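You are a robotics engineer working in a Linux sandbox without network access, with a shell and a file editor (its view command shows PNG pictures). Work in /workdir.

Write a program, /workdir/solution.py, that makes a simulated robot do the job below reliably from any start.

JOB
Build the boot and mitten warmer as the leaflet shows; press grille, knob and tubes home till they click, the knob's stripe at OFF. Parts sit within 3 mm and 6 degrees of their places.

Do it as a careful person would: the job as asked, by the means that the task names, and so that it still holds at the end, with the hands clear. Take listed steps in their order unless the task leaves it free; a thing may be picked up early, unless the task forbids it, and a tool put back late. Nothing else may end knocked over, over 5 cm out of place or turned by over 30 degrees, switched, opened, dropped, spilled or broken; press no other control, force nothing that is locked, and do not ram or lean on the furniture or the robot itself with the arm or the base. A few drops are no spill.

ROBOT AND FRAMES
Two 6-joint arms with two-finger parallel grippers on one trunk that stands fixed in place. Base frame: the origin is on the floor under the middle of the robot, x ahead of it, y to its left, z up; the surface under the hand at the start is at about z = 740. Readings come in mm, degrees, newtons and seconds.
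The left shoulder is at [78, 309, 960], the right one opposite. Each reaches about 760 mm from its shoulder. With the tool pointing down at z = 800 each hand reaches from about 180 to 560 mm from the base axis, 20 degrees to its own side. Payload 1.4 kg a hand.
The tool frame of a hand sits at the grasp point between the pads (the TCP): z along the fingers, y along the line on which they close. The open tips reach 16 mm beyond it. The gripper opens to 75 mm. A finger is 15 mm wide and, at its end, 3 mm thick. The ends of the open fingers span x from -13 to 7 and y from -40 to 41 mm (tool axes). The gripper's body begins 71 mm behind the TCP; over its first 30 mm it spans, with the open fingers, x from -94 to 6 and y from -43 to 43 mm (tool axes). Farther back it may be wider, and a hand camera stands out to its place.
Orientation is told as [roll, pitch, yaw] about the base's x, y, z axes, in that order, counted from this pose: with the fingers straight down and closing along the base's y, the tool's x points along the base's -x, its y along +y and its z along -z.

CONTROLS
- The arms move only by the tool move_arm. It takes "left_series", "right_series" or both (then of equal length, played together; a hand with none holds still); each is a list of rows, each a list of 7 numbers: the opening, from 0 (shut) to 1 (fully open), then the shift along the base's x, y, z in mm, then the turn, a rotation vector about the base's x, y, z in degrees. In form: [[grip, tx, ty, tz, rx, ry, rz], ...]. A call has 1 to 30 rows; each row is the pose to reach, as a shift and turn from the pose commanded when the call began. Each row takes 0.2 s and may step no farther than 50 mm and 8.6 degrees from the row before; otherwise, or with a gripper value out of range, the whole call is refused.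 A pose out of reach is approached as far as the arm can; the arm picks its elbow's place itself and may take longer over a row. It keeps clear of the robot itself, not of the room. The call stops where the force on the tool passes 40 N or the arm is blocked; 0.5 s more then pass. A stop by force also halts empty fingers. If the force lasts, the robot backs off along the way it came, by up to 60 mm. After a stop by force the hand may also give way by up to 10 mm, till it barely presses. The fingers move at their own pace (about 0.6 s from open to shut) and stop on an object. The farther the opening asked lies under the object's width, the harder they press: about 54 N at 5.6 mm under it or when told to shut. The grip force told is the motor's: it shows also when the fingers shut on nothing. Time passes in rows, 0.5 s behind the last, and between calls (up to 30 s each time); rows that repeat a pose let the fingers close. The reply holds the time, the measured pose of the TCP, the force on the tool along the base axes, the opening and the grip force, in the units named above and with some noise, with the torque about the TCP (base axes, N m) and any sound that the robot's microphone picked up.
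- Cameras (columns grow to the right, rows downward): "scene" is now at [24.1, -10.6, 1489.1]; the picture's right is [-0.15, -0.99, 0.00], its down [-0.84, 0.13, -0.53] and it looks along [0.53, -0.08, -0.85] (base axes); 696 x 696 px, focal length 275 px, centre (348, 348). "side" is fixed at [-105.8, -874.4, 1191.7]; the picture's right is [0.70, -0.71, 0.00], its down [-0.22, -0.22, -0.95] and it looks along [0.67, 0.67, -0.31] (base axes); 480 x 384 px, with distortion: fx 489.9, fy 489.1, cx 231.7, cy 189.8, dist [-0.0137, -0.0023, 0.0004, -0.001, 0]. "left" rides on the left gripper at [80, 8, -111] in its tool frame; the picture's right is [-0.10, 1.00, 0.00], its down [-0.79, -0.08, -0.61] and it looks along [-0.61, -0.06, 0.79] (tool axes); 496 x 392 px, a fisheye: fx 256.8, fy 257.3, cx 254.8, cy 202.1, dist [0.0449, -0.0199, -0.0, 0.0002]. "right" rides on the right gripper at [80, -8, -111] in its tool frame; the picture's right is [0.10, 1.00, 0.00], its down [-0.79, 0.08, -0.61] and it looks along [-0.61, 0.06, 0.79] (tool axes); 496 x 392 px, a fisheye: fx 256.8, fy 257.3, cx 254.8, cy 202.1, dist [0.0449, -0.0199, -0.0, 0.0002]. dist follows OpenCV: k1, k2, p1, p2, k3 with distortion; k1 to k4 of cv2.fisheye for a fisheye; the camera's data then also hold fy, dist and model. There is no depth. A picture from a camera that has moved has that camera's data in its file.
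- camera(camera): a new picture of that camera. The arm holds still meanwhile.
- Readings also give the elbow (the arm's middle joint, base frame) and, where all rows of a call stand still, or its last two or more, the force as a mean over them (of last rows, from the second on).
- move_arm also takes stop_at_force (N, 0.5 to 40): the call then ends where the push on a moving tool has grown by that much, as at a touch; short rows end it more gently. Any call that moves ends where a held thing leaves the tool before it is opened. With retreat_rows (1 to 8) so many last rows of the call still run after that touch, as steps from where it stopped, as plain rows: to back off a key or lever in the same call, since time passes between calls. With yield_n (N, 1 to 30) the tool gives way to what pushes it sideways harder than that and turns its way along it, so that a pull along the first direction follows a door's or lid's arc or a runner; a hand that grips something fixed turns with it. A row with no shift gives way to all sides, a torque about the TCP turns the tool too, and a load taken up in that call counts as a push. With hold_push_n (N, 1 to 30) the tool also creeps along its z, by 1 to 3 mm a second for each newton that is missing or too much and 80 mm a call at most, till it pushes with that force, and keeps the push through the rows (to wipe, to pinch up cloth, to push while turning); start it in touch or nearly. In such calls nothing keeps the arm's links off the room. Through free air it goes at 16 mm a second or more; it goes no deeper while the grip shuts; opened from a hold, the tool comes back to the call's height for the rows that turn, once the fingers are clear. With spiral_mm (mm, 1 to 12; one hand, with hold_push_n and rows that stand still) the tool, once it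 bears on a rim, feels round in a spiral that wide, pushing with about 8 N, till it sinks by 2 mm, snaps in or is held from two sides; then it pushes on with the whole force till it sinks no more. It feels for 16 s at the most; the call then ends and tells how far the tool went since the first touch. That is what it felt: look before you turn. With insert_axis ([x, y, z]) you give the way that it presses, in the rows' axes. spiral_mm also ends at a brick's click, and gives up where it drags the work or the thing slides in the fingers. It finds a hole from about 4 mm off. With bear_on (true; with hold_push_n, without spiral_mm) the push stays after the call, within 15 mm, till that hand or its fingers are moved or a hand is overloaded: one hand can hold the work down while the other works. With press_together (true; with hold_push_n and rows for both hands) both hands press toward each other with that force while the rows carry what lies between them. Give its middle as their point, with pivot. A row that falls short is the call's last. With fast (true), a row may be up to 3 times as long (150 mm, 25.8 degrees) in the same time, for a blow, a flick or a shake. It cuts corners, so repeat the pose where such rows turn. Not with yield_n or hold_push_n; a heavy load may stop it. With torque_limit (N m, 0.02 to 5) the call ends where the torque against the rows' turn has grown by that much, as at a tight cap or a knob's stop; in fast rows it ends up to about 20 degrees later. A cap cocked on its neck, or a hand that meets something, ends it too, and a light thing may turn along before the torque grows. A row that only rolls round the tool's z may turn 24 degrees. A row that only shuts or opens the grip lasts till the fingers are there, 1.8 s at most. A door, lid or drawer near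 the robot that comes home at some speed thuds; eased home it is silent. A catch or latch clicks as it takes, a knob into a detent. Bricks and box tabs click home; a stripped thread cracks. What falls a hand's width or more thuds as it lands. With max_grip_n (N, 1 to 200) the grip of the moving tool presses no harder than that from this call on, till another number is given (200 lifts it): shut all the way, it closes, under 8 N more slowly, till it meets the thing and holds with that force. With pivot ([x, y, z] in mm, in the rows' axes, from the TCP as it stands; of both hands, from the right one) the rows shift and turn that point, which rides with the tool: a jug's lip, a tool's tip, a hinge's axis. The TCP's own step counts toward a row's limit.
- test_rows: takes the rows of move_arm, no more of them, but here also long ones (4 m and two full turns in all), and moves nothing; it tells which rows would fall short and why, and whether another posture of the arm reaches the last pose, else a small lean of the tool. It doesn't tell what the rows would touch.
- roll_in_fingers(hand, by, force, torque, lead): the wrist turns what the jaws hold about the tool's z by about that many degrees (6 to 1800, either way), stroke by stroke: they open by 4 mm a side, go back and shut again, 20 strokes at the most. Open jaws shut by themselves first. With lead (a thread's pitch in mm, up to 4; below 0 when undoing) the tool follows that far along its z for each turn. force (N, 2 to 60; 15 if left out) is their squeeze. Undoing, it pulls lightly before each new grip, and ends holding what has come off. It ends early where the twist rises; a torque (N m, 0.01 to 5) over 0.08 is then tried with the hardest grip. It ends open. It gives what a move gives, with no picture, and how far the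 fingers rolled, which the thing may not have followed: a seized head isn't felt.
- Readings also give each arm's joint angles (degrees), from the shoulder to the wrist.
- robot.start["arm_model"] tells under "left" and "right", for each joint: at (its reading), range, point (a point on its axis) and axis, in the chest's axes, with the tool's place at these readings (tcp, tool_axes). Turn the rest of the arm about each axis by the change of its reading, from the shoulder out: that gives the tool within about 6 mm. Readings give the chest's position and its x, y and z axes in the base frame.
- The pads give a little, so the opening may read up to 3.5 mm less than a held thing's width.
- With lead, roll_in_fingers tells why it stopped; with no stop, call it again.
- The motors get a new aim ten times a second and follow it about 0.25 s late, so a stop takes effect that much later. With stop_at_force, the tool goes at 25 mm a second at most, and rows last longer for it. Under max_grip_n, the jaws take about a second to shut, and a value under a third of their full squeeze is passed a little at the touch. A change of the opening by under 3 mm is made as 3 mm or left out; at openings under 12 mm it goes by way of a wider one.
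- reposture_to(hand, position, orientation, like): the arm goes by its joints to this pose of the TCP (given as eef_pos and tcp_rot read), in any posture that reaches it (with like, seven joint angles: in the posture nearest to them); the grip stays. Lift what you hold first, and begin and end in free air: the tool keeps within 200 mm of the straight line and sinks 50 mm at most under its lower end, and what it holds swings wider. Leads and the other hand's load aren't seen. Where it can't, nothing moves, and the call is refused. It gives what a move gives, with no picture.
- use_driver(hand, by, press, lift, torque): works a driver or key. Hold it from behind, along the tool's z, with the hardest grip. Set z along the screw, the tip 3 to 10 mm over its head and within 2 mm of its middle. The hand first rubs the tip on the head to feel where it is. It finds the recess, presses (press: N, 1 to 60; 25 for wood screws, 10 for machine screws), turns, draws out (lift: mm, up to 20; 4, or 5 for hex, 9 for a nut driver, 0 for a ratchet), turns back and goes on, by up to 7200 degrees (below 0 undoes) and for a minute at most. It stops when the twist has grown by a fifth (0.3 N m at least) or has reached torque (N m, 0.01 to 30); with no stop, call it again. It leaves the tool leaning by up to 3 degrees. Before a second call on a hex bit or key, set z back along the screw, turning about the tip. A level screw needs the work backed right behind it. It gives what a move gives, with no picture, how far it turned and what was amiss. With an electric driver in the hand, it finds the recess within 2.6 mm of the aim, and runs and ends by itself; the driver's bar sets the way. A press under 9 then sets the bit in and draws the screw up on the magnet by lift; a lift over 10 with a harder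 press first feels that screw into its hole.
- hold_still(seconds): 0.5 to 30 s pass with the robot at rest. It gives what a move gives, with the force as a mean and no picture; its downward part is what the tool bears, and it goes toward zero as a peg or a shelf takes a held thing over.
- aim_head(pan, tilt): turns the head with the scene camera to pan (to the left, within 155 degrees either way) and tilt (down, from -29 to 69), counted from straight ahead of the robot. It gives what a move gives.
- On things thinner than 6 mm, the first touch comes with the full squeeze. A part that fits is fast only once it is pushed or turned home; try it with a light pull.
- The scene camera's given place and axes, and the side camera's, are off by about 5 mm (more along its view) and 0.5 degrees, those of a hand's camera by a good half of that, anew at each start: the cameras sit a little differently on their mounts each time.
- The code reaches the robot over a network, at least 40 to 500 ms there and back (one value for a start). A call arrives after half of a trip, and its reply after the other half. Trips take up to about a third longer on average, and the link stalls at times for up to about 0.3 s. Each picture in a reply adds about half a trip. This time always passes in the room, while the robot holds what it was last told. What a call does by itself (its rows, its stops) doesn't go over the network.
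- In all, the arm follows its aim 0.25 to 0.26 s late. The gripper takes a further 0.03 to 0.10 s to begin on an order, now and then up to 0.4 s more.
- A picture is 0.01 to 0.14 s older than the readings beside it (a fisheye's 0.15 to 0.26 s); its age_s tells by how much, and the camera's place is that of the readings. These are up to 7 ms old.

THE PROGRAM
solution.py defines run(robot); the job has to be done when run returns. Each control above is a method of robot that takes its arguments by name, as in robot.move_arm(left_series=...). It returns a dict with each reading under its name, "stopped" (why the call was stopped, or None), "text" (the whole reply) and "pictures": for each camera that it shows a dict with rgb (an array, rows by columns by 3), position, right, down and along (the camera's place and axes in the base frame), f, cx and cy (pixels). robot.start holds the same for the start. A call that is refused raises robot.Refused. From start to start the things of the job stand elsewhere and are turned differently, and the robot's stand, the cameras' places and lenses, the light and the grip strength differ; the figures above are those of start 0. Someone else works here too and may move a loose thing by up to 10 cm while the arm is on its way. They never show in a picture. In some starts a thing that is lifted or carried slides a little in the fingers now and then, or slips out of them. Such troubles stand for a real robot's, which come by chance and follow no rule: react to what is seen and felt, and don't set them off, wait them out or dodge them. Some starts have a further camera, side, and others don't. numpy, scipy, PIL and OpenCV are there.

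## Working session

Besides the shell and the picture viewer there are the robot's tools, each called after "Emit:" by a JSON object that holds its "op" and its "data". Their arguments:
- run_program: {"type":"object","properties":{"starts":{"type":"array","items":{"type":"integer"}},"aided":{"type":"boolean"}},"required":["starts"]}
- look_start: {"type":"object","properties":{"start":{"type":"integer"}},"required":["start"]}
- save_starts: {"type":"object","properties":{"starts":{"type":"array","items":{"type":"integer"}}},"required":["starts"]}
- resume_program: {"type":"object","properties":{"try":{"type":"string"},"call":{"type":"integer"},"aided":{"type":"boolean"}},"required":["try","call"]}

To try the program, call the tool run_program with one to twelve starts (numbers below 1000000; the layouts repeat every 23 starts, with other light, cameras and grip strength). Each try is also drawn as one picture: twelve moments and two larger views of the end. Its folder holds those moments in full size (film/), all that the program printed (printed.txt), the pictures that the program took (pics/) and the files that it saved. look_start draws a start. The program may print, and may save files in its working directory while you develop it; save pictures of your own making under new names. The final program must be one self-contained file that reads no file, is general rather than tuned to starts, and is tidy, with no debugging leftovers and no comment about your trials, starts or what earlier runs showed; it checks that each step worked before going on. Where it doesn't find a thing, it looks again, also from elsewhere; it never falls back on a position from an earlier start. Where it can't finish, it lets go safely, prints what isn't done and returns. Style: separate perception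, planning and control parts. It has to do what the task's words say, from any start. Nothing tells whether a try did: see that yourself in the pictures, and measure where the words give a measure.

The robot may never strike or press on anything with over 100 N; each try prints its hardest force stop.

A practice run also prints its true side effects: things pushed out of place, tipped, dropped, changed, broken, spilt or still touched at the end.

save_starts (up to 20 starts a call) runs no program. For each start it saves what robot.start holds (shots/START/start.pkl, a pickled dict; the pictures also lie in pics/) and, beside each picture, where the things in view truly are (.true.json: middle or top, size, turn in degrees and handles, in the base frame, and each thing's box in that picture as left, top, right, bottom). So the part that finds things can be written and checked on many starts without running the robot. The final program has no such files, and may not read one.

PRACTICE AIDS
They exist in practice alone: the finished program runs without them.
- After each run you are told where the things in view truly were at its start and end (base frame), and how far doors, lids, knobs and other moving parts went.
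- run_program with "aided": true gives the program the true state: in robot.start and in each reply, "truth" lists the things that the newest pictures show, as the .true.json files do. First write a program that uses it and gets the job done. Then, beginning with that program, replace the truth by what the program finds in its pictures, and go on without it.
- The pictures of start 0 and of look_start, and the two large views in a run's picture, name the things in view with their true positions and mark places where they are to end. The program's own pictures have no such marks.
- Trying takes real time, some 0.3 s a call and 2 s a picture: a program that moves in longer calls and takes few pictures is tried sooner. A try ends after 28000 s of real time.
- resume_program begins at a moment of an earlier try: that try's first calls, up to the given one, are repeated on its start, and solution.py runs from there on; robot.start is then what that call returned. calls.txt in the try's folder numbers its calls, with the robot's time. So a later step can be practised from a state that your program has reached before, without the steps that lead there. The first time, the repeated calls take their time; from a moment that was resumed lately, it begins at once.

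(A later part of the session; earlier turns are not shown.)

```bash
cd /workdir; cat src/g_planning.py
```

```text
# ======================================================================================
# Planning: how to take a part, where to put it down, and the way there
# ======================================================================================

PARKED = np.array([-55, 0, 92, 78, 90, 0]) * DEG
ARM_ROOM = 25.0         # kept around an arm on its way
LOOK_RISE = 30.0        # how far over a part the hand stops to look at it
SEAT_RISE = 12.0        # how far over the rim of its seat a part stops to be looked at


def rising(tool):
    """The way up from a grasp that leads along the pads."""
    closing = tool[..., :3, 1]
    return unit(UP - closing * closing[..., 2:])


def risen(tool, by):
    return shift(by * rising(tool)) @ tool


def hand_gaps(side, tools, openings, solids, growth=0.03):
    """Clearances of the hand, whose parts count as larger the farther back they are."""
    centres, radii = hand_balls(side, openings)
    radii = radii + np.clip(-growth * centres[..., 2], 0, 3)
    return clearance(apply(tools, centres), radii, solids, 20.0)


class Grasps:
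    """The ways in which the hand fits on a kind of part: tool poses in the part's frame.

    Makeshift grasps, with the fingertips or askew, only serve to move it to a better place.
    """

    def __init__(self, kind, makeshift):
        if kind in TUBES:
            rows = [grid(np.arange(-90, 91, 6), kind.holds, 0, 0, 0)]
            more = grid(np.r_[-90:-41:12, 42:91:12], kind.holds[::2], 0, [0, -18, 18, -36, 36], [3, 6])
        else:
            spins = np.arange(0, 360, 7.5) if kind is KNOB else 0
            tilts = np.arange(-40, 61, 5) if kind is KNOB else np.r_[-40:40:5, 40:91:2.5]
            rows = [grid(tilts, kind.holds, spins, 0, 0)]
            more = grid(tilts[tilts > 30], kind.holds[-2:], spins, 0, 5)
        tilt, hold, spin, skew, short = np.concatenate(rows + [more] * makeshift, 1)
        poses = (shift(0, 0, hold) @ turn(0, skew * DEG) @ tool_pose(spin * DEG, tilt * DEG)
                 @ shift(0, 0, -PINCH[2] - short))
        openings = (kind.width + 26 * np.abs(np.sin(skew * DEG))) / np.cos(skew * DEG) + 12 - short / 2
        gaps = np.min([hand_gaps(side, poses, openings, kind.solids(np.eye(4)), 0)
                       for side in MIRROR], 0)
        costs = (4 / (gaps.clip(0) + 1) + (0.02 if kind in TUBES else 0.08) * (hold - hold.min())
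                 + (short > 0) * (5 + short / 2 + np.abs(skew) / 6))
        flips = turn(0, [0, np.pi] if kind in TUBES else [0])
        self.kind, self.poses = kind, (flips[:, None] @ poses[gaps > 2]).reshape(-1, 4, 4)
        self.openings, self.costs, self.sure = (np.tile(values[gaps > 2], len(flips))
                                                for values in (openings, costs, short == 0))


@dataclass(eq=False)
class Stop:
    """A pose at which a part rests, and what it costs to have a hand on it there."""
    pose: np.ndarray
    seat: Seat = None
    costs: np.ndarray = None        # by hand and grasp
    frames: np.ndarray = None       # the best of the poses that look the same, by hand and grasp
    checked: bool = False           # against the things around it


@dataclass
class Move:
    """One hand takes a part, seen as lying at `start`, to `goal`."""
    part: Thing
    cost: float
    side: str
    grasp: np.ndarray               # the tool's pose in the part's frame
    opening: float                  # the least with which the fingers pass the part
    sure: bool
    start: np.ndarray
    goal: np.ndarray
    seat: Seat


class GraspPlanner:
    RELAY_COST = 2.5
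    HIGH_COST = 14.0

    def __init__(self, world, calibration):
        self.world, self.calibration = world, calibration
        self.grasps = cache(Grasps)
        self.failures = []          # tool poses at which something went wrong

    @staticmethod
    def alike(kind):
        """The turns of a part that leave it looking the same."""
        return turn(2, np.arange(0, 1 if kind is KNOB else 360, 7.5) * DEG)

    # ---- one hand on one part ----

    def obstacles(self, part):
        return [TABLE] + self.world.solids([part])

    def rate(self, side, tools, openings, sure, seat, solids):
        """The cost of having the hand at each of some poses on a part; inf where it cannot.

        With a makeshift grasp the hand may roll farther, and may brush against things.
        With no solids given, only the table is minded, and that roughly.
        """
        costs = np.full(len(tools), np.inf)
        rise = seat.depth + SEAT_RISE if seat else LOOK_RISE
        lean, roll = (np.pi - lean_of(tools)) / DEG, np.abs(tools[:, 2, 1])
        k = np.flatnonzero((lean < 78) & (roll < np.where(sure, 0.52, 0.75)))
        k = k[joint_margin(solve_joints(side, tools[k])) > -8]
        q = self.calibration.joints(side, tools[k])
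        margin = np.minimum(joint_margin(q),
                            joint_margin(self.calibration.joints(side, risen(tools[k], rise))))
        k, q, margin = k[margin > 1], q[margin > 1], margin[margin > 1]
        openings, slack = (np.broadcast_to(values, len(tools))[k]
                           for values in (openings, np.where(sure, 0, 3)))
        lowest = apply(tools[k], [(7, 0, 16), (-7, 0, 16), (95, 0, -112)])[..., 2].min(1)
        gaps = np.minimum(lowest - TABLE_HEIGHT - (openings / 2 + 3) * roll[k], 20)
        if solids and len(k):
            gaps = clearance(*self.calibration.link_balls(side, q), solids + TRUNK) - 10
            for height in (seat.recess if seat else 0, rise):
                free = gaps + slack > 1.5
                gaps[free] = np.minimum(gaps[free], hand_gaps(
                    side, risen(tools[k[free]], height), openings[free], solids))
        leaning = ((lean[k] - 10) / 45) ** 2 * (1.0 if seat else 0.3)
        if seat:
            leaning += ((lean[k] - 54).clip(0) / 8) ** 2
        tightness = np.where(gaps > 1.5, 10 / gaps.clip(1), 10 - 2 * gaps)
        costs[k] = np.where(gaps + slack > 1.5, tightness + 4 / margin + leaning + 4 * roll[k] ** 2,
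                            np.inf)
        for failure in self.failures if len(k) else ():
            apart = difference(failure, tools[k]) / np.repeat([25, 15 * DEG], 3)
            costs[k] += 4 * np.exp(-0.5 * (apart ** 2).sum(1))
        return costs

    def assess(self, grasps, stop, solids):
        frames = stop.pose @ self.alike(grasps.kind)
        tools = (frames[:, None] @ grasps.poses).reshape(-1, 4, 4)
        openings, sure = np.tile(grasps.openings, len(frames)), np.tile(grasps.sure, len(frames))
        costs = np.array([self.rate(side, tools, openings, sure, stop.seat, solids)
                          for side in MIRROR])
        if solids and not stop.seat:
            k = np.flatnonzero(np.isfinite(costs).any(0))
            eyes = origin(risen(tools[k], LOOK_RISE) @ nominal_camera("left"))
            costs[:, k] += 3 * np.any([solid.hides(origin(stop.pose), eyes, 0) for solid in solids], 0)
        costs = costs.reshape(2, len(frames), -1)
        stop.costs, stop.frames = costs.min(1) + grasps.costs / 2, frames[costs.argmin(1)]
        stop.checked = solids is not None
        if stop.seat:
            stop.costs[:, ~grasps.sure] = np.inf
        return stop

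    def widest_opening(self, side, part, tool, least):
        """An opening that leaves the fingers more room around a part, if its neighbours allow."""
        openings = np.minimum(least + np.array([0, 3, 6, 9]), FULL_OPENING)
        gaps = hand_gaps(side, tool, openings, self.obstacles(part))
        return openings[gaps >= min(gaps[0] - 0.5, 4)].max()

    def place_for(self, side, part, grasp, stops):
        """The best pose for a part, held as it is, at one of some stops; or None."""
        solids, best = self.obstacles(part), (np.inf, None)
        for stop in stops:
            frames = stop.pose @ self.alike(part.shape)
            costs = self.rate(side, frames @ grasp, part.shape.width + 9, False, stop.seat, solids)
            best = min(best, (costs.min(), frames[costs.argmin()]), key=lambda option: option[0])
        return best[1]

    # ---- sequences of moves ----

    def relay_stops(self, part):
        """Free places on the table where a part can be put down and taken anew."""
        kind = part.shape
        lying = kind in TUBES or lean_of(part.pose) > 40 * DEG
        reach = kind.length / 2 if lying else kind.radius
        spots = self.world.spots(np.array([[280, -500], [640, 500]]), 20, reach + 45)
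        spots[:, 2] = TABLE_HEIGHT + 8
        x, y = spots[:, :2].T
        room = clearance(spots[:, None], reach, self.world.solids([part]), 70.0)
        chosen = []
        for k in np.argsort(-room + 0.05 * np.hypot(x - 400, y)):
            if room[k] > 18 and all(np.linalg.norm(spots[k] - spots[j]) > 95 for j in chosen):
                chosen.append(k)
        stances = []
        if kind not in TUBES:
            stances += list(kind.standing() @ turn(2, np.arange(0, 360 if kind is KNOB else 1, 45) * DEG))
        if lying and kind.length > 2 * kind.radius:
            stances += list(kind.lying(np.arange(0, 360, 30) * DEG))
        return [Stop(shift(x[k], y[k], 0) @ stance) for k in chosen[:14] for stance in stances]

    def seat_stops(self, grasps, seats, solids):
        """Stops at some seats; one that would hamper the filling of another costs more."""
        def ease(stop):
            return np.sort(stop.costs.min(0)[grasps.sure].clip(0, 20))[:grasps.sure.sum() // 2].mean()

        stops = [self.assess(grasps, Stop(self.world.goal(seat), seat), solids) for seat in seats]
        harms = [sum(ease(self.assess(grasps, Stop(other.pose, other.seat),
                                      solids + grasps.kind.solids(stop.pose))) - ease(other)
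                     for other in stops if other is not stop) for stop in stops]
        for stop, harm in zip(stops, harms):
            stop.costs += 1.5 * (harm - min(harms))
        return stops

    def cheapest_chain(self, first, relays, ends):
        """The cheapest list of stops from the first to an end, over two relays at most."""
        def step(a, b):
            return (a.costs + b.costs).min()

        chains = [(0.0, [first])]
        best = (np.inf, None)
        for _ in range(3):
            for (cost, chain), end in itertools.product(chains, ends):
                best = min(best, (cost + step(chain[-1], end), chain + [end]), key=lambda c: c[0])
            chains = [min(((cost + step(chain[-1], relay) + self.RELAY_COST, chain + [relay])
                           for cost, chain in chains), key=lambda c: c[0], default=(np.inf, None))
                      for relay in relays]
            chains = sorted((c for c in chains if c[0] < best[0]), key=lambda c: c[0])[:40]
        return best

    def chain_move(self, part, seats, grasps):
        """The first move of the best way into one of some seats, or, with none, to a free place."""
        solids = self.obstacles(part)
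        first = self.assess(grasps, Stop(part.pose), solids)
        if not np.isfinite(first.costs).any():
            return None
        ends = self.seat_stops(grasps, seats, solids)
        cost, chain = self.cheapest_chain(first, [], ends)
        least = first.costs.min() + min((end.costs.min() for end in ends), default=0)
        if cost > least + self.RELAY_COST + 3:
            relays = [self.assess(grasps, stop, None) for stop in self.relay_stops(part)
                      if np.linalg.norm(origin(stop.pose) - origin(part.pose)) > (0 if seats else 100)]
            while True:
                cost, chain = self.cheapest_chain(first, *((relays, ends) if seats else ([], relays)))
                unchecked = [stop for stop in chain or () if not stop.checked]
                if not unchecked:
                    break
                self.assess(grasps, unchecked[0], solids)
        return chain and self.move_between(part, cost, grasps, first, chain[1])

    @staticmethod
    def move_between(part, cost, grasps, first, second):
        hand, k = np.unravel_index((first.costs + second.costs).argmin(), first.costs.shape)
        return Move(part, cost, list(MIRROR)[hand], grasps.poses[k], grasps.openings[k],
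                    grasps.sure[k], first.frames[hand, k], second.frames[hand, k], second.seat)

    def next_move(self, parts, seats):
        """The best first move that gets one of some parts nearer to a seat; None if there is none."""
        moves = []
        for makeshift in (False, True):
            if all(move.cost > self.HIGH_COST for move in moves):
                moves += filter(None, (self.chain_move(part, seats, self.grasps(part.shape, makeshift))
                                       for part in parts))
        return min(moves, key=lambda move: move.cost, default=None)

    def clearing_move(self, part):
        """A move that takes the nearest loose neighbour, if it can be had, away from a part."""
        centres, radii = part.shape.balls()

        def gap(other):
            return clearance(apply(part.pose, centres), radii, other.shape.solids(other.pose), 99.0)

        others = [other for other in self.world.loose() if other is not part and other.pose is not None]
        moves = (self.next_move([other], []) for other in sorted(others, key=gap) if gap(other) < 70)
        return next(filter(None, moves), None)

    def righting_move(self, part):
        """A grasp on a part in its seat, with which to press or turn it; None if there is none."""
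        grasps, goal = self.grasps(part.shape, False), self.world.goal(part.seat)
        first, second = (self.assess(grasps, Stop(pose, part.seat), self.obstacles(part))
                         for pose in (spun_like(goal, part.pose), goal))
        cost = (first.costs + second.costs).min()
        return self.move_between(part, cost, grasps, first, second) if np.isfinite(cost) else None


class PathPlanner:
    def __init__(self, world, calibration):
        self.world, self.calibration = world, calibration
        self.random = np.random.default_rng(0)

    # ---- ways through the air ----

    def arm_gaps(self, side, q, opening, load):
        """Clearances of a whole arm in several postures; the load is a part and its grasp."""
        centres, radii = hand_balls(side, opening)
        solids = [TABLE] + TRUNK + self.world.solids([load[0]] if load else [])
        if load:
            inner, sizes = load[0].shape.balls()
            centres, radii = np.r_[centres, apply(inverse(load[1]), inner)], np.r_[radii, sizes]
        hand = apply(self.calibration.tool(side, q), centres)
        return np.minimum(clearance(hand, radii, solids, 70.0),
                          clearance(*self.calibration.link_balls(side, q), solids, 70.0))

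    @staticmethod
    def travel_of(q0, q1):
        """Roughly how far, in mm, the hand gets between postures."""
        return np.linalg.norm((q1 - q0) * [550, 450, 400, 280, 220, 130], axis=-1)

    def postures_along(self, q0, q1):
        return np.linspace(q0, q1, int(self.travel_of(q0, q1) / 10) + 2)

    def escape(self, side, q, opening, load):
        """Postures along the straight way that best takes the hand from a tight place."""
        tool = self.calibration.tool(side, q)
        back = -tool[:3, 2]
        ways = unit([rising(tool), rising(tool) + back, back, back * [1, 1, 0.2], UP])
        lengths = np.arange(0, 121, 8)
        postures = self.calibration.joints(side, shift(ways[:, None] * lengths[:, None]) @ tool)
        gaps, margins = self.arm_gaps(side, postures, opening, load), joint_margin(postures)
        fine = (margins > min(margins[0, 0] - 0.1, 1)) & (gaps > np.maximum.accumulate(gaps, 1) - 1.5)
        merits = np.where(np.logical_and.accumulate(fine, 1),
                          np.minimum(gaps, ARM_ROOM) - 0.05 * lengths, -np.inf)
        way, last = np.unravel_index(merits.argmax(), merits.shape)
        return [q] + list(postures[way, 1:last + 1])

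    def route(self, side, start, goal, opening, load=None):
        """Postures along a free way between two, and the clearance at each; or None."""
        out, back = (self.escape(side, q, opening, load) for q in (start, goal))
        ends = np.array([out[-1], back[-1]])
        end_gaps = self.arm_gaps(side, ends, opening, load)

        def is_free(room, q0, q1):
            q = self.postures_along(q0, q1)
            needed = (end_gaps - 1.5 + 0.12 * self.travel_of(q[:, None], ends)).min(1)
            return (self.arm_gaps(side, q, opening, load) > np.minimum(needed, room)).all()

        for room in ARM_ROOM / np.array([1, 2, 4]):
            corners = list(ends) if is_free(room, *ends) else self.explore(*ends, partial(is_free, room))
            if corners:
                corners = out[:-1] + corners + back[-2::-1]
                q = np.concatenate([self.postures_along(a, b) for a, b in zip(corners, corners[1:])])
                return q, self.arm_gaps(side, q, opening, load)
        return None

    def explore(self, start, goal, is_free):
        """Grows random trees from both postures until they meet; returns the way's corners."""
        trees = [[[start]], [[goal]]]
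        for attempt in range(300):
            mine, other = trees[attempt % 2], trees[1 - attempt % 2]
            aim = mine[0][0] + self.random.uniform(0, 0.6) * (other[0][0] - mine[0][0])
            aim = aim + self.random.normal([0, -22, 3, 10, 0, 0], [15, 15, 18, 18, 15, 20]) * DEG
            aim = np.clip(aim, JOINT_LOW + 5 * DEG, JOINT_HIGH - 5 * DEG)
            branch = min(mine, key=lambda way: self.travel_of(way[-1], aim))
            share = min(1, self.random.uniform(40, 250) / self.travel_of(branch[-1], aim))
            new = branch[-1] + share * (aim - branch[-1])
            if is_free(branch[-1], new):
                mine.append(branch + [new])
                meeting = min(other, key=lambda way: self.travel_of(way[-1], new))
                if is_free(new, meeting[-1]):
                    way = mine[-1] + meeting[::-1]
                    return self.shortened(way[::-1] if attempt % 2 else way, is_free)
        return None

    @staticmethod
    def shortened(way, is_free):
        corners, k = [way[0]], 0
        while k < len(way) - 1:
            k = next(j for j in range(len(way) - 1, k, -1) if j == k + 1 or is_free(way[k], way[j]))
            corners.append(way[k])
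        return corners

    # ---- places to look from ----

    def viewpoints(self, side, target, distances, room, off_axis=14):
        """Free postures from which the hand's camera has a point in the open half of its view."""
        heading, tilt, roll, distance = grid(np.arange(-140, 141, 20), np.arange(-38, 63, 11),
                                             [-25, 0, 25], distances)
        sight = nominal_camera(side) @ turn(0, off_axis * DEG) @ shift(0, 0, distance)
        tools = turn(2, heading * DEG) @ turn(0, roll * DEG) @ tool_pose(0, tilt * DEG)
        tools = shift(target - origin(tools @ sight)) @ tools
        q = self.calibration.joints(side, tools)
        q = q[joint_margin(q) > 5]
        return q[self.arm_gaps(side, q, FULL_OPENING, None) > room] if len(q) else q

    def viewpoint(self, side, thing, near, unlike=()):
        """A posture, near a given one, with a clear and steep view of a thing; or None.

        It keeps away from the postures in `unlike`, and the hand stays over all loose parts.
        """
        target = origin(thing.pose)
        q = self.viewpoints(side, target, (220, 260, 310), 45)
        q = q[origin(self.calibration.tool(side, q))[:, 2] > TABLE_HEIGHT + 110] if len(q) else q
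        if not len(q):
            return None
        eyes = origin(self.calibration.hand_camera(side, q, 0))
        costs = (0.5 * self.travel_of(q, near) + 400 * (1 - unit(eyes - target)[:, 2])
                 + np.linalg.norm(eyes - target, axis=1))
        for other in unlike:
            costs += 400 * np.exp(-(self.travel_of(q, other) / 150) ** 2)
        points = np.concatenate([solid.corners()[::3] for solid in thing.shape.solids(thing.pose)])
        solids = self.world.solids([thing])
        best = np.argsort(costs)[:40]
        hidden = [np.any([solid.hides(eye, points, -1) for solid in solids], 0).mean()
                  for eye in eyes[best]]
        return q[best[(costs[best] + 500 * np.array(hidden)).argmin()]]

    def side_view(self, side, tube, near, unlike):
        """A posture with a close view of both ends of a tube from the side; or None."""
        target = origin(tube.pose)
        q = np.concatenate([self.viewpoints(side, target, (135, 150, 165, 180, 200, 230), 16, angle)
                            for angle in (14, 27)])
        if not len(q):
            return None
        cameras = self.calibration.hand_camera(side, q, 0)
        way = origin(cameras) - target
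        ends = apply(inverse(cameras) @ tube.pose, np.outer([-1, 1], UP) * (tube.shape.length / 2 + 6))
        off_middle = np.abs(np.arctan2(ends[..., 1], ends[..., 2]) / DEG + 20.5).max(1)
        costs = (np.linalg.norm(way, axis=1) + 100 * (1 - unit(way)[:, 2])
                 + 100 * np.abs(unit(way) @ tube.pose[:3, 2]) + 0.05 * self.travel_of(q, near)
                 + 40 * (off_middle - 18).clip(0))
        for other in unlike:
            costs += 100 * np.exp(-(self.travel_of(q, other) / 100) ** 2)
        return q[costs.argmin()]
```

```bash
cd /workdir; cat src/h_control.py
```

```text
# ======================================================================================
# Control of one arm
# ======================================================================================

class Blocked(Exception):
    """An arm could not make a move."""


class Arm:
    """Moves one hand.  Poses are true ones, except for `command`, which is as the motors see it."""

    ROWS_A_CALL = 30
    DITHER = np.array([1, 1, -1, 1, 1, 1]) * 0.5 * DEG      # shakes the joints free of friction

    def __init__(self, robot, side, calibration):
        self.robot, self.side, self.calibration = robot, side, calibration
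        self.q, self.play, self.bias = None, np.zeros(6), np.zeros(6)
        self.sounds = []            # of latches, each with the posture in which it was heard
        self.read(robot.start)
        self.command = self.q.copy()
        self.opening = self.width

    def read(self, reply):
        pose = shift(reply[self.side + "_eef_pos"])
        pose[:3, :3] = Rotation.from_euler("xyz", reply[self.side + "_tcp_rot"], True).as_matrix()
        q = solve_joints(self.side, pose @ POINTING_DOWN)
        if self.q is not None:
            self.play = np.clip(self.play + (q - self.q) / (0.15 * DEG), -1, 1)
        self.q, self.width = q, reply[self.side + "_width"]
        self.sounds += [(sound, q) for sound in re.findall("snap|pop", reply.get("heard") or "")]

    def listen(self):
        """The sounds since the last time, each with the place of the hand."""
        sounds, self.sounds = self.sounds, []
        return [(sound, origin(self.calibration.tool(self.side, q))) for sound, q in sounds]

    def tool(self):
        return self.calibration.tool(self.side, self.q - FLEX * (self.command - self.q), self.play)

    def joints_for(self, pose):
        return self.calibration.joints(self.side, pose, self.play)

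    def send(self, postures, opening=None):
        """Commands some postures, one a row."""
        postures = np.clip(postures, JOINT_LOW - [0, 0, 0.05, 0, 0, 0], JOINT_HIGH)
        self.opening = self.opening if opening is None else opening
        rows, last = [], self.command
        for q in postures:
            step = difference(forward(self.side, last), forward(self.side, q))
            count = int(max(np.linalg.norm(step[:3]) / 46, np.linalg.norm(step[3:]) / (8 * DEG))) + 1
            rows += list(np.linspace(last, q, count + 1)[1:])
            last = q
        for k in range(0, len(rows), self.ROWS_A_CALL):
            q = np.array(rows[k:k + self.ROWS_A_CALL])
            steps = difference(forward(self.side, self.command), forward(self.side, q))
            grip = np.full(len(q), np.clip(self.opening / FULL_OPENING, 0, 1))
            series = np.c_[grip, steps[:, :3], steps[:, 3:] / DEG].tolist()
            reply = self.robot.move_arm(**{self.side + "_series": series})
            self.command = q[-1]
            self.read(reply)
            if reply["stopped"]:
                self.resync()
                raise Blocked(reply["stopped"])

    def resync(self):
        """Makes the robot's commanded pose, which a stop leaves unknown, the present one."""
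        self.command, self.bias = self.q, np.zeros(6)
        pose = forward(self.side, self.q)
        turns = Rotation.from_matrix((pose @ inverse(POINTING_DOWN))[:3, :3]).as_euler("xyz", True)
        with suppress(self.robot.Refused):
            self.read(self.robot.reposture_to(hand=self.side, position=origin(pose).tolist(),
                                              orientation=turns.tolist(),
                                              like=np.insert(self.q / DEG, 2, 0).tolist()))

    def set_opening(self, opening):
        self.send([self.command], opening)

    def follow(self, postures, gaps, opening=None):
        """Goes along a planned way, the slower the nearer it comes to things."""
        tools = forward(self.side, postures)
        steps = difference(tools[:-1], tools[1:])
        far = np.linalg.norm(steps[:, :3], axis=1)
        turned = np.linalg.norm(steps[:, 3:], axis=1)
        pace = np.clip(0.9 * np.minimum(gaps[:-1], gaps[1:]), 12, 44)
        time = np.r_[0, np.cumsum(np.maximum(far / pace, turned / (pace / 44 * 7.8 * DEG)) + 1e-6)]
        moments = np.linspace(0, time[-1], int(time[-1]) + 2)[1:]
        self.bias = np.zeros(6)
        self.send(np.stack([np.interp(moments, time, joint) for joint in postures.T], -1), opening)
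        if np.abs(difference(tools[-1], forward(self.side, self.q))[:3]).max() > 25:
            self.resync()
            raise Blocked("the arm fell short of its way")

    def pushing(self, force, point):
        """By how much the command must lead the joints for a point of the tool to exert a force."""
        point = apply(self.tool(), [point])[0]
        return joint_torques(self.side, self.q, force, point) * (1 + FLEX) / STIFFNESS

    def steer(self, stages, point=PINCH, dither=1.0, circling=0.0):
        """Goes straight through stages: a pose, a downward force at a point, a number of rows.

        With `circling`, a level force of that size goes round and round meanwhile.
        """
        pose, postures = self.tool(), []
        lead = self.command - self.joints_for(pose)
        for next_pose, force, rows in stages:
            shares = np.arange(1, rows + 1) / rows
            next_lead = self.pushing(-force * UP, point) + self.bias
            postures += list(self.joints_for(between(pose, next_pose, shares))
                             + lead + shares[:, None] * (next_lead - lead))
            pose, lead = next_pose, next_lead
        row = np.arange(len(postures))
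        fading = np.clip(row[::-1] / 3, 0, 1)[:, None]
        sideways = np.array([self.pushing(np.eye(3)[k], point) for k in (0, 1)])
        round_about = np.c_[np.cos(row * np.pi / 3), np.sin(row * np.pi / 3)] @ sideways
        shaking = (-1.0) ** row[:, None] * self.DITHER
        self.send(postures + fading * (dither * shaking + circling * round_about))

    def hover(self, pose, rows=3):
        """Goes to a pose in free air, and learns by how much the joints fall short there."""
        self.steer([(pose, 0, rows), (pose, 0, 5)])
        self.bias = self.bias + 0.6 * np.clip(self.joints_for(pose) - self.q, -DEG, DEG)

    def relax(self):
        """Takes all force off whatever the hand holds or touches."""
        self.steer([(self.tool(), 0, 5)], dither=0.6)

    def rise(self, by, along=None):
        """Goes up as far as the joints allow, by default along the pads."""
        tool = self.tool()
        heights = np.linspace(by, 0, 11)
        poses = shift(heights[:, None] * (rising(tool) if along is None else along)) @ tool
        margins = joint_margin(self.joints_for(poses))
        k = np.argmax(margins >= min(margins[-1], 0))
        self.steer([(poses[k], 0, int(heights[k] / 8) + 1)], dither=0)


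class Insertion:
    """Feels a held part into its seat.  Offsets are those of its foot from the seat's mouth.

    A small sideways push unlatches a tube, so a part that goes on one is not pushed to the
    bottom, but is left to sink the last few mm by its weight.
    """

    HOVER = 7.0
    PRESSES = (21.0, 27.0)          # N

    def __init__(self, arm, grasp, goal, seat):
        to_foot = shift(0, 0, -seat.kind.length / 2)
        self.arm, self.goal, self.depth = arm, goal, seat.depth
        self.at_mouth = shift(0, 0, seat.depth) @ goal @ grasp
        self.foot = origin(inverse(grasp) @ to_foot)
        self.mouth = apply(self.at_mouth, [self.foot])[0]
        self.tolerance = min(0.45 * seat.depth, 8)
        self.dip, self.touch = (4.5, 0.0) if seat.on else (1.0, 3.0)            # mm, N
        self.circles = (0.8, 1.2) if seat.on else (1.1, 1.6, 2.2)               # N
        self.floor = 4.5 * bool(seat.on) - seat.depth

    def tool_at(self, aside, height):
        return shift(*aside[:2], height) @ self.at_mouth

    def offset(self):
        return apply(self.arm.tool(), [self.foot])[0] - self.mouth

    def steer(self, aside, stages, **options):
        stages = [(self.tool_at(aside, height), force, rows) for height, force, rows in stages]
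        self.arm.steer(stages, self.foot, **options)
        return self.offset()[2]

    def is_in(self):
        offset = self.offset()
        return offset[2] < self.tolerance - self.depth and np.linalg.norm(offset[:2]) < 14

    def seek(self, aside):
        """Sets the part down and rubs it round until it drops in; tells whether it did."""
        self.arm.hover(self.tool_at(aside, self.HOVER))
        rim = 0.0
        height = self.steer(aside, [(-self.dip, 0, 6), (-self.dip, self.touch, 5)])
        for force in (*self.circles, None):
            if height < rim - 2.5:
                height = rim = self.sink()
            if self.is_in() or force is None or np.linalg.norm(self.offset()[:2] - aside[:2]) > 7:
                break
            rim = height if abs(height - rim) > 2.5 else rim
            height = self.steer(aside, [(rim - self.dip, self.touch, 14)], dither=0, circling=force)
        return self.is_in()

    def sink(self):
        """Lowers a part that seems to have entered its seat."""
        aside = self.offset()
        rows = int(np.clip((aside[2] - self.floor) / 2, 1, 8))
        return self.steer(aside, [(self.floor, 0, rows), (self.floor, 1.3 * self.touch, 7)])

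    def withdraw(self):
        here = self.offset()
        self.steer(here, [(here[2], 0, 3), (max(here[2], 0) + SEAT_RISE, 0, 4)], dither=0.5)

    def press(self):
        """Presses and eases off, and again harder if the part has not snapped in."""
        here = self.offset()
        for force in self.PRESSES:
            try:
                self.steer(here, [(here[2], force, 7), (here[2], force, 3), (here[2], 0, 8)], dither=0.6)
            except Blocked:
                self.steer(here, [(here[2], 0, 5)], dither=0.6)
            if self.arm.sounds and self.arm.sounds[-1][0] == "snap":
                break

    def resists_pull(self):
        here = self.offset()
        lifted = self.steer(here, [(here[2], -4, 3), (here[2], -4, 5)]) - here[2]
        self.steer(here, [(here[2], 0, 4), (here[2], self.touch, 3), (here[2], 0, 3)])
        return lifted < 2.5
```

```bash
cd /workdir; head -300 src/i_job.py
```

```text
# ======================================================================================
# The job
# ======================================================================================

class Setback(Exception):
    """A step did not work, and can be tried again."""


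@dataclass
class Hold:
    """A part in a hand; the grasps are the tool's pose in the part's frame."""
    arm: Arm
    part: Thing
    grasp: np.ndarray           # as last seen
    taken: np.ndarray           # as the fingers closed


def squared_up(grasp):
    """A grasp as it is once the pads have centred the part and turned it parallel to them."""
    pose = inverse(grasp)
    pose = aligned(pose, pose[:3, 2] * [1, 0, 1])
    pose[1, 3] = 0
    return inverse(pose)


def side_of(pose):
    return "left" if origin(pose)[1] > 0 else "right"


class Builder:
    PATIENCE = 10               # setbacks in a row after which the job is given up
    SURE_ODDS = 8.0
    AIMS = ((0, 0), (0, 0), (4, 0), (-4, 0), (0, 3.5), (0, -3.5), (8, 0), (-8, 0))

    def __init__(self, robot):
        self.robot = robot
        self.steps = leaflet_steps()
        self.world = World(self.steps)
        self.calibration = Calibration()
        self.arms = {side: Arm(robot, side, self.calibration) for side in MIRROR}
        self.eyes = Perception(robot, self.arms, self.world, self.calibration)
        self.grasp_planner = GraspPlanner(self.world, self.calibration)
        self.path_planner = PathPlanner(self.world, self.calibration)
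        self.hold = None
        self.calibrated = set()
        self.setbacks = 0           # since the last progress
        self.looked_from = []       # postures from which a part could not be made out
        self.suspects = []          # parts of which one has been heard to unlatch

    # ---- getting about ----

    def travel(self, arm, goal, opening=None):
        """Takes an arm to a posture, the other one being out of the way."""
        if goal is not PARKED:
            self.park(self.arms[OTHER[arm.side]])
        load = (self.hold.part, self.hold.grasp) if self.hold and self.hold.arm is arm else None
        widest = max(opening or 0, arm.width)
        cramped = widest > arm.width + 3 and self.room_of(arm, widest) < 8
        way = self.path_planner.route(arm.side, arm.q, goal, arm.width if cramped else widest, load)
        if way is None:
            raise Setback("no free way for the arm")
        arm.follow(*way, None if cramped else opening)
        if cramped:
            arm.set_opening(opening)

    def room_of(self, arm, opening):
        return self.path_planner.arm_gaps(arm.side, arm.q[None], opening, None)[0]

    def park(self, arm):
        if np.abs(arm.q - PARKED).max() > 5 * DEG:
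            self.travel(arm, PARKED)

    def calibrate(self, arm):
        """Looks at the base from the postures in which an arm is least well known."""
        side = arm.side
        postures = self.path_planner.viewpoints(side, origin(self.world.base.pose), (250, 330), 55)

        def doubt(q):
            covariance = self.calibration.uncertainty(partial(self.calibration.tool, side, q, 0))
            return np.trace(covariance[:3, :3]) + 200 ** 2 * np.trace(covariance[3:, 3:])

        postures = list(postures[::len(postures) // 60 + 1])
        postures.sort(key=lambda q, middle=np.median(postures, 0): -self.path_planner.travel_of(q, middle))
        good_looks = 0
        for _ in range(min(9, len(postures))):
            self.travel(arm, postures.pop(), FULL_OPENING)
            good_looks += self.eyes.look(side).shows_base
            if good_looks == 5:
                break
            if good_looks:
                postures.sort(key=doubt)
        if good_looks < 2:
            raise Setback("the hand's camera does not find the base")
        self.calibrated.add(side)

    def ready_arm(self, side):
        if side not in self.calibrated:
            self.calibrate(self.arms[side])
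        return self.arms[side]

    # ---- finding things ----

    def survey(self, fallen=False):
        """Looks over the table with the head's camera, the arms being out of the way."""
        for arm in self.arms.values():
            self.park(arm)
        for pan in (None, 0, 30, -30):
            if pan is not None:
                self.robot.aim_head(pan=pan, tilt=55)
            view = self.eyes.look("scene")
            if view.shows_base:
                self.eyes.find_table(view)
                self.eyes.take_stock(view, fallen)
                return view
        raise Setback("the base is not to be seen")

    def locate(self, kind):
        """The loose parts of a kind; if all are lost, the hands' cameras search the table."""
        def found():
            return [part for part in self.world.loose(kind) if part.pose is not None]

        if not found():
            view = self.survey(fallen=True)
            spots = self.world.spots(WORK_AREA.clip(None, [840, 760]), 25, 10) + (TABLE_HEIGHT + 15) * UP
            solids = self.world.solids()
            spots = spots[clearance(spots[:, None], 0, solids) > 5]
            wanted = 1 + 8.0 * ~view.sees(spots, solids)
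            for part in self.world.loose(kind):
                if part.last_place is not None:
                    wanted += 20 * (np.linalg.norm((spots - part.last_place)[:, :2], axis=1) < 110)
            for _ in range(12):
                if found():
                    break
                wanted *= 1 - 0.9 * self.look_among(spots, wanted)
        if not found():
            raise Setback(f"no {kind.name} is to be seen")
        return found()

    def has_dropped_into(self, seats):
        """Looks whether a part that was lost over one of some seats is in it, if only partly."""
        for part, seat in itertools.product(self.world.loose(seats[0].kind), seats):
            goal = self.world.goal(seat)
            if part.pose is None and part.last_place is not None and np.linalg.norm(
                    (part.last_place - origin(goal))[:2]) < 30:
                arm = self.ready_arm(side_of(goal))
                view = self.look_at(arm, Thing(part.shape, goal), arm.q)
                part.rest_at(goal, seat)
                if self.eyes.measure_seated(view, part) or self.eyes.find_stuck(view, part, seat):
                    return True
                part.lose()
        return False

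    def look_among(self, spots, wanted):
        """Takes stock from over the most wanted of some spots; tells which ones that has covered."""
        near = np.linalg.norm(spots[:, None] - spots, axis=-1) < 110
        k = (near @ wanted).argmax()
        arm = self.ready_arm(side_of(shift(spots[k])))
        posture = self.path_planner.viewpoint(arm.side, Thing(BOOT, shift(spots[k])), arm.q)
        if posture is None:
            return near[k]
        self.travel(arm, posture, FULL_OPENING)
        view = self.eyes.look(arm.side)
        self.eyes.take_stock(view, fallen=True)
        covered = view.sees(spots, self.world.solids()) & (np.linalg.norm(spots - view.eye, axis=1) < 400)
        return covered | (np.linalg.norm(spots - spots[k], axis=1) < 60)

    def look_at(self, arm, thing, near, unlike=()):
        """A view of a thing from well above it."""
        posture = self.path_planner.viewpoint(arm.side, thing, near, unlike)
        if posture is None:
            raise Setback("no place to look from")
        self.travel(arm, posture, FULL_OPENING)
        return self.eyes.look(arm.side)

    def study(self, part, move):
        """Measures a loose part from above, with the hand that is to take it; tells which."""
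        arm = self.ready_arm(move.side if move else side_of(part.pose))
        near = arm.joints_for(move.start @ move.grasp) if move else arm.q
        for _ in range(3):
            view = self.look_at(arm, part, near, self.looked_from)
            if self.eyes.study(view, part):
                if part.shape in TUBES and part.foot_odds < self.SURE_ODDS:
                    self.find_foot(arm, part, view)
                return arm.side
            if part.pose is None:
                break
            self.looked_from.append(arm.q)
        part.lose()
        raise Setback(f"the {part.shape.name} is not where it was")

    def find_foot(self, arm, tube, view):
        """Looks at a tube from close by until it is clear which end is its foot."""
        tube.weigh_ends(0.5 * foot_evidence(view, tube.shape, tube.pose))
        postures = []
        while tube.foot_odds < self.SURE_ODDS and len(postures) < 4:
            postures.append(self.path_planner.side_view(arm.side, tube, arm.q, postures))
            if postures[-1] is None:
                return
            self.travel(arm, postures[-1], FULL_OPENING)
            view = self.eyes.look(arm.side)
            if not self.eyes.study(view, tube):
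                raise Setback(f"the {tube.shape.name} is not where it was")
            tube.weigh_ends(foot_evidence(view, tube.shape, tube.pose))

    # ---- taking a part and letting it go ----

    def reach_for(self, move):
        """Brings the open fingers round a part, after a last look, and shuts them."""
        arm, part = self.arms[move.side], move.part
        part.pose = move.start
        planned = move.start @ move.grasp
        opening = self.grasp_planner.widest_opening(arm.side, part, planned, move.opening)
        self.travel(arm, arm.joints_for(risen(planned, LOOK_RISE)), opening)
        arm.hover(risen(planned, LOOK_RISE), 1)
        measure = self.eyes.measure_seated if part.seat else self.eyes.measure
        if measure(self.eyes.look(arm.side), part) is False:
            raise Setback(f"the {part.shape.name} is not as expected")
        tool = part.pose @ move.grasp
        if not within(planned, tool, 9, 9):
            raise Setback(f"the {part.shape.name} lies otherwise than planned")
        arm.steer([(risen(tool, 20), 0, 3), (tool, 0, 6), (tool, 0, 4)])
        for limit in (10, 5):
            miss = np.linalg.norm(difference(arm.tool() @ shift(PINCH), tool @ shift(PINCH))[:3])
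            if miss > limit:
                raise Setback("something is in the fingers' way")
            if miss > 1.8:
                arm.bias = arm.bias + 0.6 * (arm.joints_for(tool) - arm.q)
                arm.steer([(tool, 0, 6)])
        self.grip(arm, part, move.sure)

    def grip(self, arm, part, sure=True):
        grasp = inverse(part.pose) @ arm.tool()
        arm.set_opening(0)
        if not -4 < arm.width - part.shape.width < (3 if sure else 35):
            part.doubt = None
            raise Setback(f"the fingers did not close on the {part.shape.name}")
        if arm.width < part.shape.width + 1:
            grasp = squared_up(grasp)
        self.hold, part.held = Hold(arm, part, grasp, grasp), True

    def check_hold(self):
        """Notes where the held part is, or that it has slipped out."""
        hold = self.hold
        hold.part.pose = hold.arm.tool() @ inverse(hold.grasp)
        if hold.arm.width < 0.5 * hold.part.shape.width:
            self.hold = None
            hold.part.lose()
            raise Setback(f"the {hold.part.shape.name} slipped out of the fingers")

    def look_at_hold(self):
        """Measures how the part sits in the fingers; returns the view."""
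        hold = self.hold
        self.check_hold()
        view = self.eyes.look(hold.arm.side)
        slid = not within(inverse(hold.taken), inverse(hold.grasp), 3, 3)
        grasp = self.eyes.measure_held(view, hold.part, hold.arm.tool(),
                                       [hold.taken] + [hold.grasp] * slid)
        hold.grasp = hold.grasp if grasp is None else grasp
        self.check_hold()
        return view

    def let_go(self, pose, seat=None):
        """Opens the fingers on a part that rests at a pose, and takes the hand up and away."""
        arm, part = self.hold.arm, self.hold.part
        clicked = part.clicked
        opening = self.grasp_planner.widest_opening(arm.side, part, arm.tool(), arm.width + 9)
        arm.set_opening(opening)
        self.hold = None
        part.rest_at(pose, seat)
        part.clicked = clicked
        arm.rise(LOOK_RISE)

    def place_among(self, stops):
        """The best pose at one of some stops for the held part, as it now sits in the fingers."""
        hold = self.hold
        pose = self.grasp_planner.place_for(hold.arm.side, hold.part, hold.grasp, stops)
        if pose is None:
            raise Setback(f"the {hold.part.shape.name} cannot be placed as it is held")
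        return pose

    def put_down(self, stops):
        """Puts the held part on the table at one of some stops."""
        hold, arm, goal = self.hold, self.hold.arm, self.place_among(stops)
        self.travel(arm, arm.joints_for(shift(0, 0, 20) @ goal @ hold.grasp))
        self.look_at_hold()
        tool = goal @ hold.grasp
        arm.hover(shift(0, 0, 10) @ tool)
        arm.steer([(tool, 0, 5), (tool, 1.5, 4)])
        arm.relax()
        self.check_hold()
        self.let_go(shift(*(origin(hold.part.pose) - origin(goal))[:2], 0) @ goal)

    # ---- fitting a part ----

    def line_up(self, seat, goal=None):
        """Looks at the held part and a seat from just over it; goes there if no goal is set."""
        hold, arm = self.hold, self.hold.arm
        for _ in range(3):
```

```bash
cd /workdir; tail -n +301 src/i_job.py
```

```text
            if goal is None:
                goal = self.place_among([Stop(self.world.goal(seat), seat)])
                insertion = Insertion(arm, hold.grasp, goal, seat)
                self.travel(arm, arm.joints_for(insertion.tool_at((0, 0), SEAT_RISE + 3)))
                arm.hover(insertion.tool_at((0, 0), SEAT_RISE), 1)
            self.calibration.doubt_base(0.7, 0.2)
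            view, carrier = self.look_at_hold(), self.world.part_in(seat.on)
            if carrier and self.eyes.measure_seated(view, carrier) is False:
                carrier.clicked = False
            self.check_latches()
            exact = self.world.goal(seat)
            goal = exact if seat.kind is KNOB else spun_like(exact, goal)
            insertion = Insertion(arm, hold.grasp, goal, seat)
            if within(arm.tool(), insertion.tool_at((0, 0), SEAT_RISE), 20, 12):
                return insertion
            goal = None
        raise Setback(f"the {seat.kind.name} cannot be lined up with its place")

    def fit(self, seat):
        """Feels the held part into a seat, presses it home if it is to click, and lets it go."""
        hold, arm, goal = self.hold, self.hold.arm, None
        for aim in self.AIMS:
            insertion = self.line_up(seat, goal)
            goal = insertion.goal
            across = insertion.at_mouth[:3, 1]
            if insertion.seek(aim[0] * np.cross(across, UP) + aim[1] * across):
                break
            insertion.withdraw()
        else:
            raise Setback(f"the {seat.kind.name} does not go in")
        self.check_hold()
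        if insertion.offset()[2] < -seat.depth - insertion.tolerance:
            raise Setback(f"the {seat.kind.name} finds nothing to rest on")
        self.check_latches()
        hold.part.pose, hold.part.seat = goal, seat
        if seat.clicks:
            self.press_home(insertion)
        elif not seat.on:
            arm.relax()
        self.let_go(goal, seat)
        self.calibration.doubt_base(1, 0.3)
        self.confirm(arm, hold.part)

    def heed_sounds(self):
        """Puts each snap and pop down to the latching part nearest to the hand; tells of any."""
        sounds = [sound for arm in self.arms.values() for sound in arm.listen()]
        for sound, place in sounds:
            parts = sorted((part for part in self.world.parts if part.seat and part.seat.clicks),
                           key=lambda part: np.linalg.norm((origin(part.pose) - place)[:2]))
            self.suspects = parts[1:] if sound == "pop" else []
            if parts:
                parts[0].clicked = sound == "snap"
        return bool(sounds)

    def check_latches(self):
        self.heed_sounds()
        for part in self.world.parts:
            if part.seat and part.seat.clicks and not part.clicked:
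                raise Setback(f"the {part.shape.name} has come loose")

    def press_home(self, insertion):
        """Presses the held part until it clicks, letting it right itself between presses.

        One that stays silent may have been home already; then another is the loose one.
        """
        arm, part, silent = self.hold.arm, self.hold.part, True
        for attempt in range(3):
            if attempt:
                arm.relax()
                arm.set_opening(arm.width + 7)
                self.hold, part.held = None, False
                self.grip(arm, part)
                insertion = Insertion(arm, inverse(part.pose) @ arm.tool(), part.pose, part.seat)
            insertion.press()
            silent &= not self.heed_sounds()
            if part.clicked or silent and attempt:
                break
        if silent and insertion.resists_pull() and not self.heed_sounds():
            part.clicked = True
            if self.suspects:
                self.suspects.pop(0).clicked = False

    def set_aside(self, part):
        """Takes a part out of its seat and puts it on the table."""
        move = self.grasp_planner.next_move([part], [])
        if move is None:
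            raise Setback(f"the {part.shape.name} cannot be taken out")
        self.carry(move)

    def put_right(self, part):
        """Takes a new hold on a part that is in its seat but not home, to turn and press it.

        A tube that does not click even so may be upside down, and is taken out again.
        """
        for rider in self.world.riders(part):
            self.set_aside(rider)
        move = self.grasp_planner.righting_move(part)
        if move is None:
            raise Setback(f"the {part.shape.name} cannot be reached")
        arm = self.ready_arm(move.side)
        self.confirm(arm, part, self.look_at(arm, part, arm.joints_for(move.start @ move.grasp)))
        if self.world.is_home(part):
            return
        self.grasp_planner.failures.append(move.start @ move.grasp)
        self.reach_for(move)
        part.pose = spun_like(self.world.goal(part.seat), part.pose)
        if part.shape is KNOB:
            self.turn_to_off()
        if not part.clicked:
            insertion = Insertion(arm, self.hold.grasp, part.pose, part.seat)
            insertion.steer((0, 0), [(insertion.offset()[2], 2, 6)])
            self.press_home(insertion)
        self.let_go(part.pose, part.seat)
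        self.calibration.doubt_base(1, 0.3)
        self.confirm(arm, part)
        if part.shape in TUBES and not part.clicked:
            self.set_aside(part)
            part.weigh_ends(-part.foot_odds - 3)
        if not (part.seat and self.world.is_home(part)):
            raise Setback(f"the {part.shape.name} does not go home")

    def turn_to_off(self):
        arm, knob = self.hold.arm, self.hold.part
        goal, grasp = self.world.goal(knob.seat), inverse(knob.pose) @ arm.tool()
        count = int(abs(difference(knob.pose, goal)[5]) / (3 * DEG)) + 2
        poses = between(knob.pose, goal, np.linspace(0, 1, count))
        arm.steer([(pose @ grasp, 0, 1) for pose in poses] + [(goal @ grasp, 0, 4)])
        knob.pose = goal

    def confirm(self, arm, part, view=None):
        """Makes sure that a part is in its seat, looking from elsewhere if it seems not to be.

        The knob is also looked at anew if its stripe does not show.
        """
        postures = []
        seen = self.eyes.measure_seated(view or self.eyes.look(arm.side), part)
        while (seen is False or not seen and part.shape is KNOB) and len(postures) < 2:
            postures.append(arm.q)
            seen = self.eyes.measure_seated(self.look_at(arm, part, arm.q, postures), part)
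        if seen is False:
            for lost in self.world.riders(part) + [part]:
                lost.lose()
            raise Setback(f"the {part.shape.name} is not in its place")

    # ---- the order of things ----

    def supply(self, seats):
        """Makes one move that brings a part nearer to one of some seats."""
        if self.has_dropped_into(seats):
            return
        planner, parts = self.grasp_planner, self.locate(seats[0].kind)
        move = planner.next_move(parts, seats)
        part = move.part if move else parts[self.setbacks % len(parts)]
        for _ in range(2):
            side = self.study(part, move)
            move = planner.next_move([part], seats) or planner.clearing_move(part)
            if move is None:
                raise Setback(f"the {part.shape.name} cannot be reached")
            if move.side == side and move.part is part:
                break
            part = move.part
        self.carry(move)

    def carry(self, move):
        """Takes a part, and fits it or puts it down; the planner will shun what fails."""
        arm, part, failures = self.ready_arm(move.side), move.part, self.grasp_planner.failures
        failures.append(move.start @ move.grasp)
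        self.reach_for(move)
        part.seat = None
        arm.rise(LOOK_RISE + 10, UP)
        self.look_at_hold()
        failures[-1] = move.goal @ move.grasp
        if move.seat:
            self.fit(move.seat)
        else:
            self.put_down([Stop(move.goal)])
        failures.pop()

    def next_task(self):
        """The first thing that the leaflet asks and that is not done; None if there is none."""
        self.heed_sounds()
        for step in self.steps:
            for part in map(self.world.part_in, step):
                if part and not self.world.is_home(part):
                    return partial(self.put_right, part)
            seats = [seat for seat in step if not self.world.part_in(seat)]
            if seats:
                return partial(self.supply, seats)
        return None

    def undone(self):
        seats = [(seat, self.world.part_in(seat)) for step in self.steps for seat in step]
        return [seat.kind.name for seat, part in seats if not (part and self.world.is_home(part))]

    def inspect(self):
        """Looks the finished warmer over."""
        arm = self.ready_arm(side_of(self.world.base.pose))
        view = self.look_at(arm, self.world.base, arm.q)
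        for part in self.world.parts:
            self.confirm(arm, part, view)
        if self.undone():
            raise Setback("the knob is not at OFF")

    def clear_hands(self):
        """After a setback: puts down what is held, and takes the hands up from the things."""
        if self.hold:
            with suppress(Setback):
                self.check_hold()
        if self.hold and self.hold.part.seat:
            self.hold.arm.relax()
            self.let_go(self.hold.part.pose, self.hold.part.seat)
        for arm in self.arms.values():
            held = self.hold and self.hold.arm is arm
            if not held and arm.opening == 0:
                arm.set_opening(min(arm.width + 15, FULL_OPENING))
            if held or self.room_of(arm, arm.width) < 20:
                arm.rise(LOOK_RISE)
        if self.hold:
            self.look_at_hold()
            self.put_down(self.grasp_planner.relay_stops(self.hold.part))

    def build(self):
        """Works through the leaflet until all is done, or until setbacks keep coming."""
        fewest_left, troubled = len(self.undone()), False
        while self.setbacks < self.PATIENCE:
            try:
                if troubled:
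                    self.clear_hands()
                troubled = False
                if self.world.base.pose is None:
                    self.survey()
                task = self.next_task()
                if task is None:
                    self.inspect()
                    return
                task()
            except (Setback, Blocked, self.robot.Refused) as trouble:
                print(f"Setback: {trouble}.")
                self.setbacks, troubled = self.setbacks + 1, True
            if len(self.undone()) < fewest_left:
                self.setbacks, fewest_left = 0, len(self.undone())
                self.grasp_planner.failures.clear()
                self.looked_from.clear()

    def finish(self):
        """Leaves the hands empty and clear of the table."""
        for action in (self.clear_hands, *(partial(self.park, arm) for arm in self.arms.values())):
            with suppress(Setback, Blocked, self.robot.Refused):
                action()


def run(robot):
    builder = Builder(robot)
    try:
        builder.build()
    finally:
        builder.finish()
        undone = builder.undone()
        print(f"Not done: {', '.join(undone)}." if undone else "The warmer is built.")
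```

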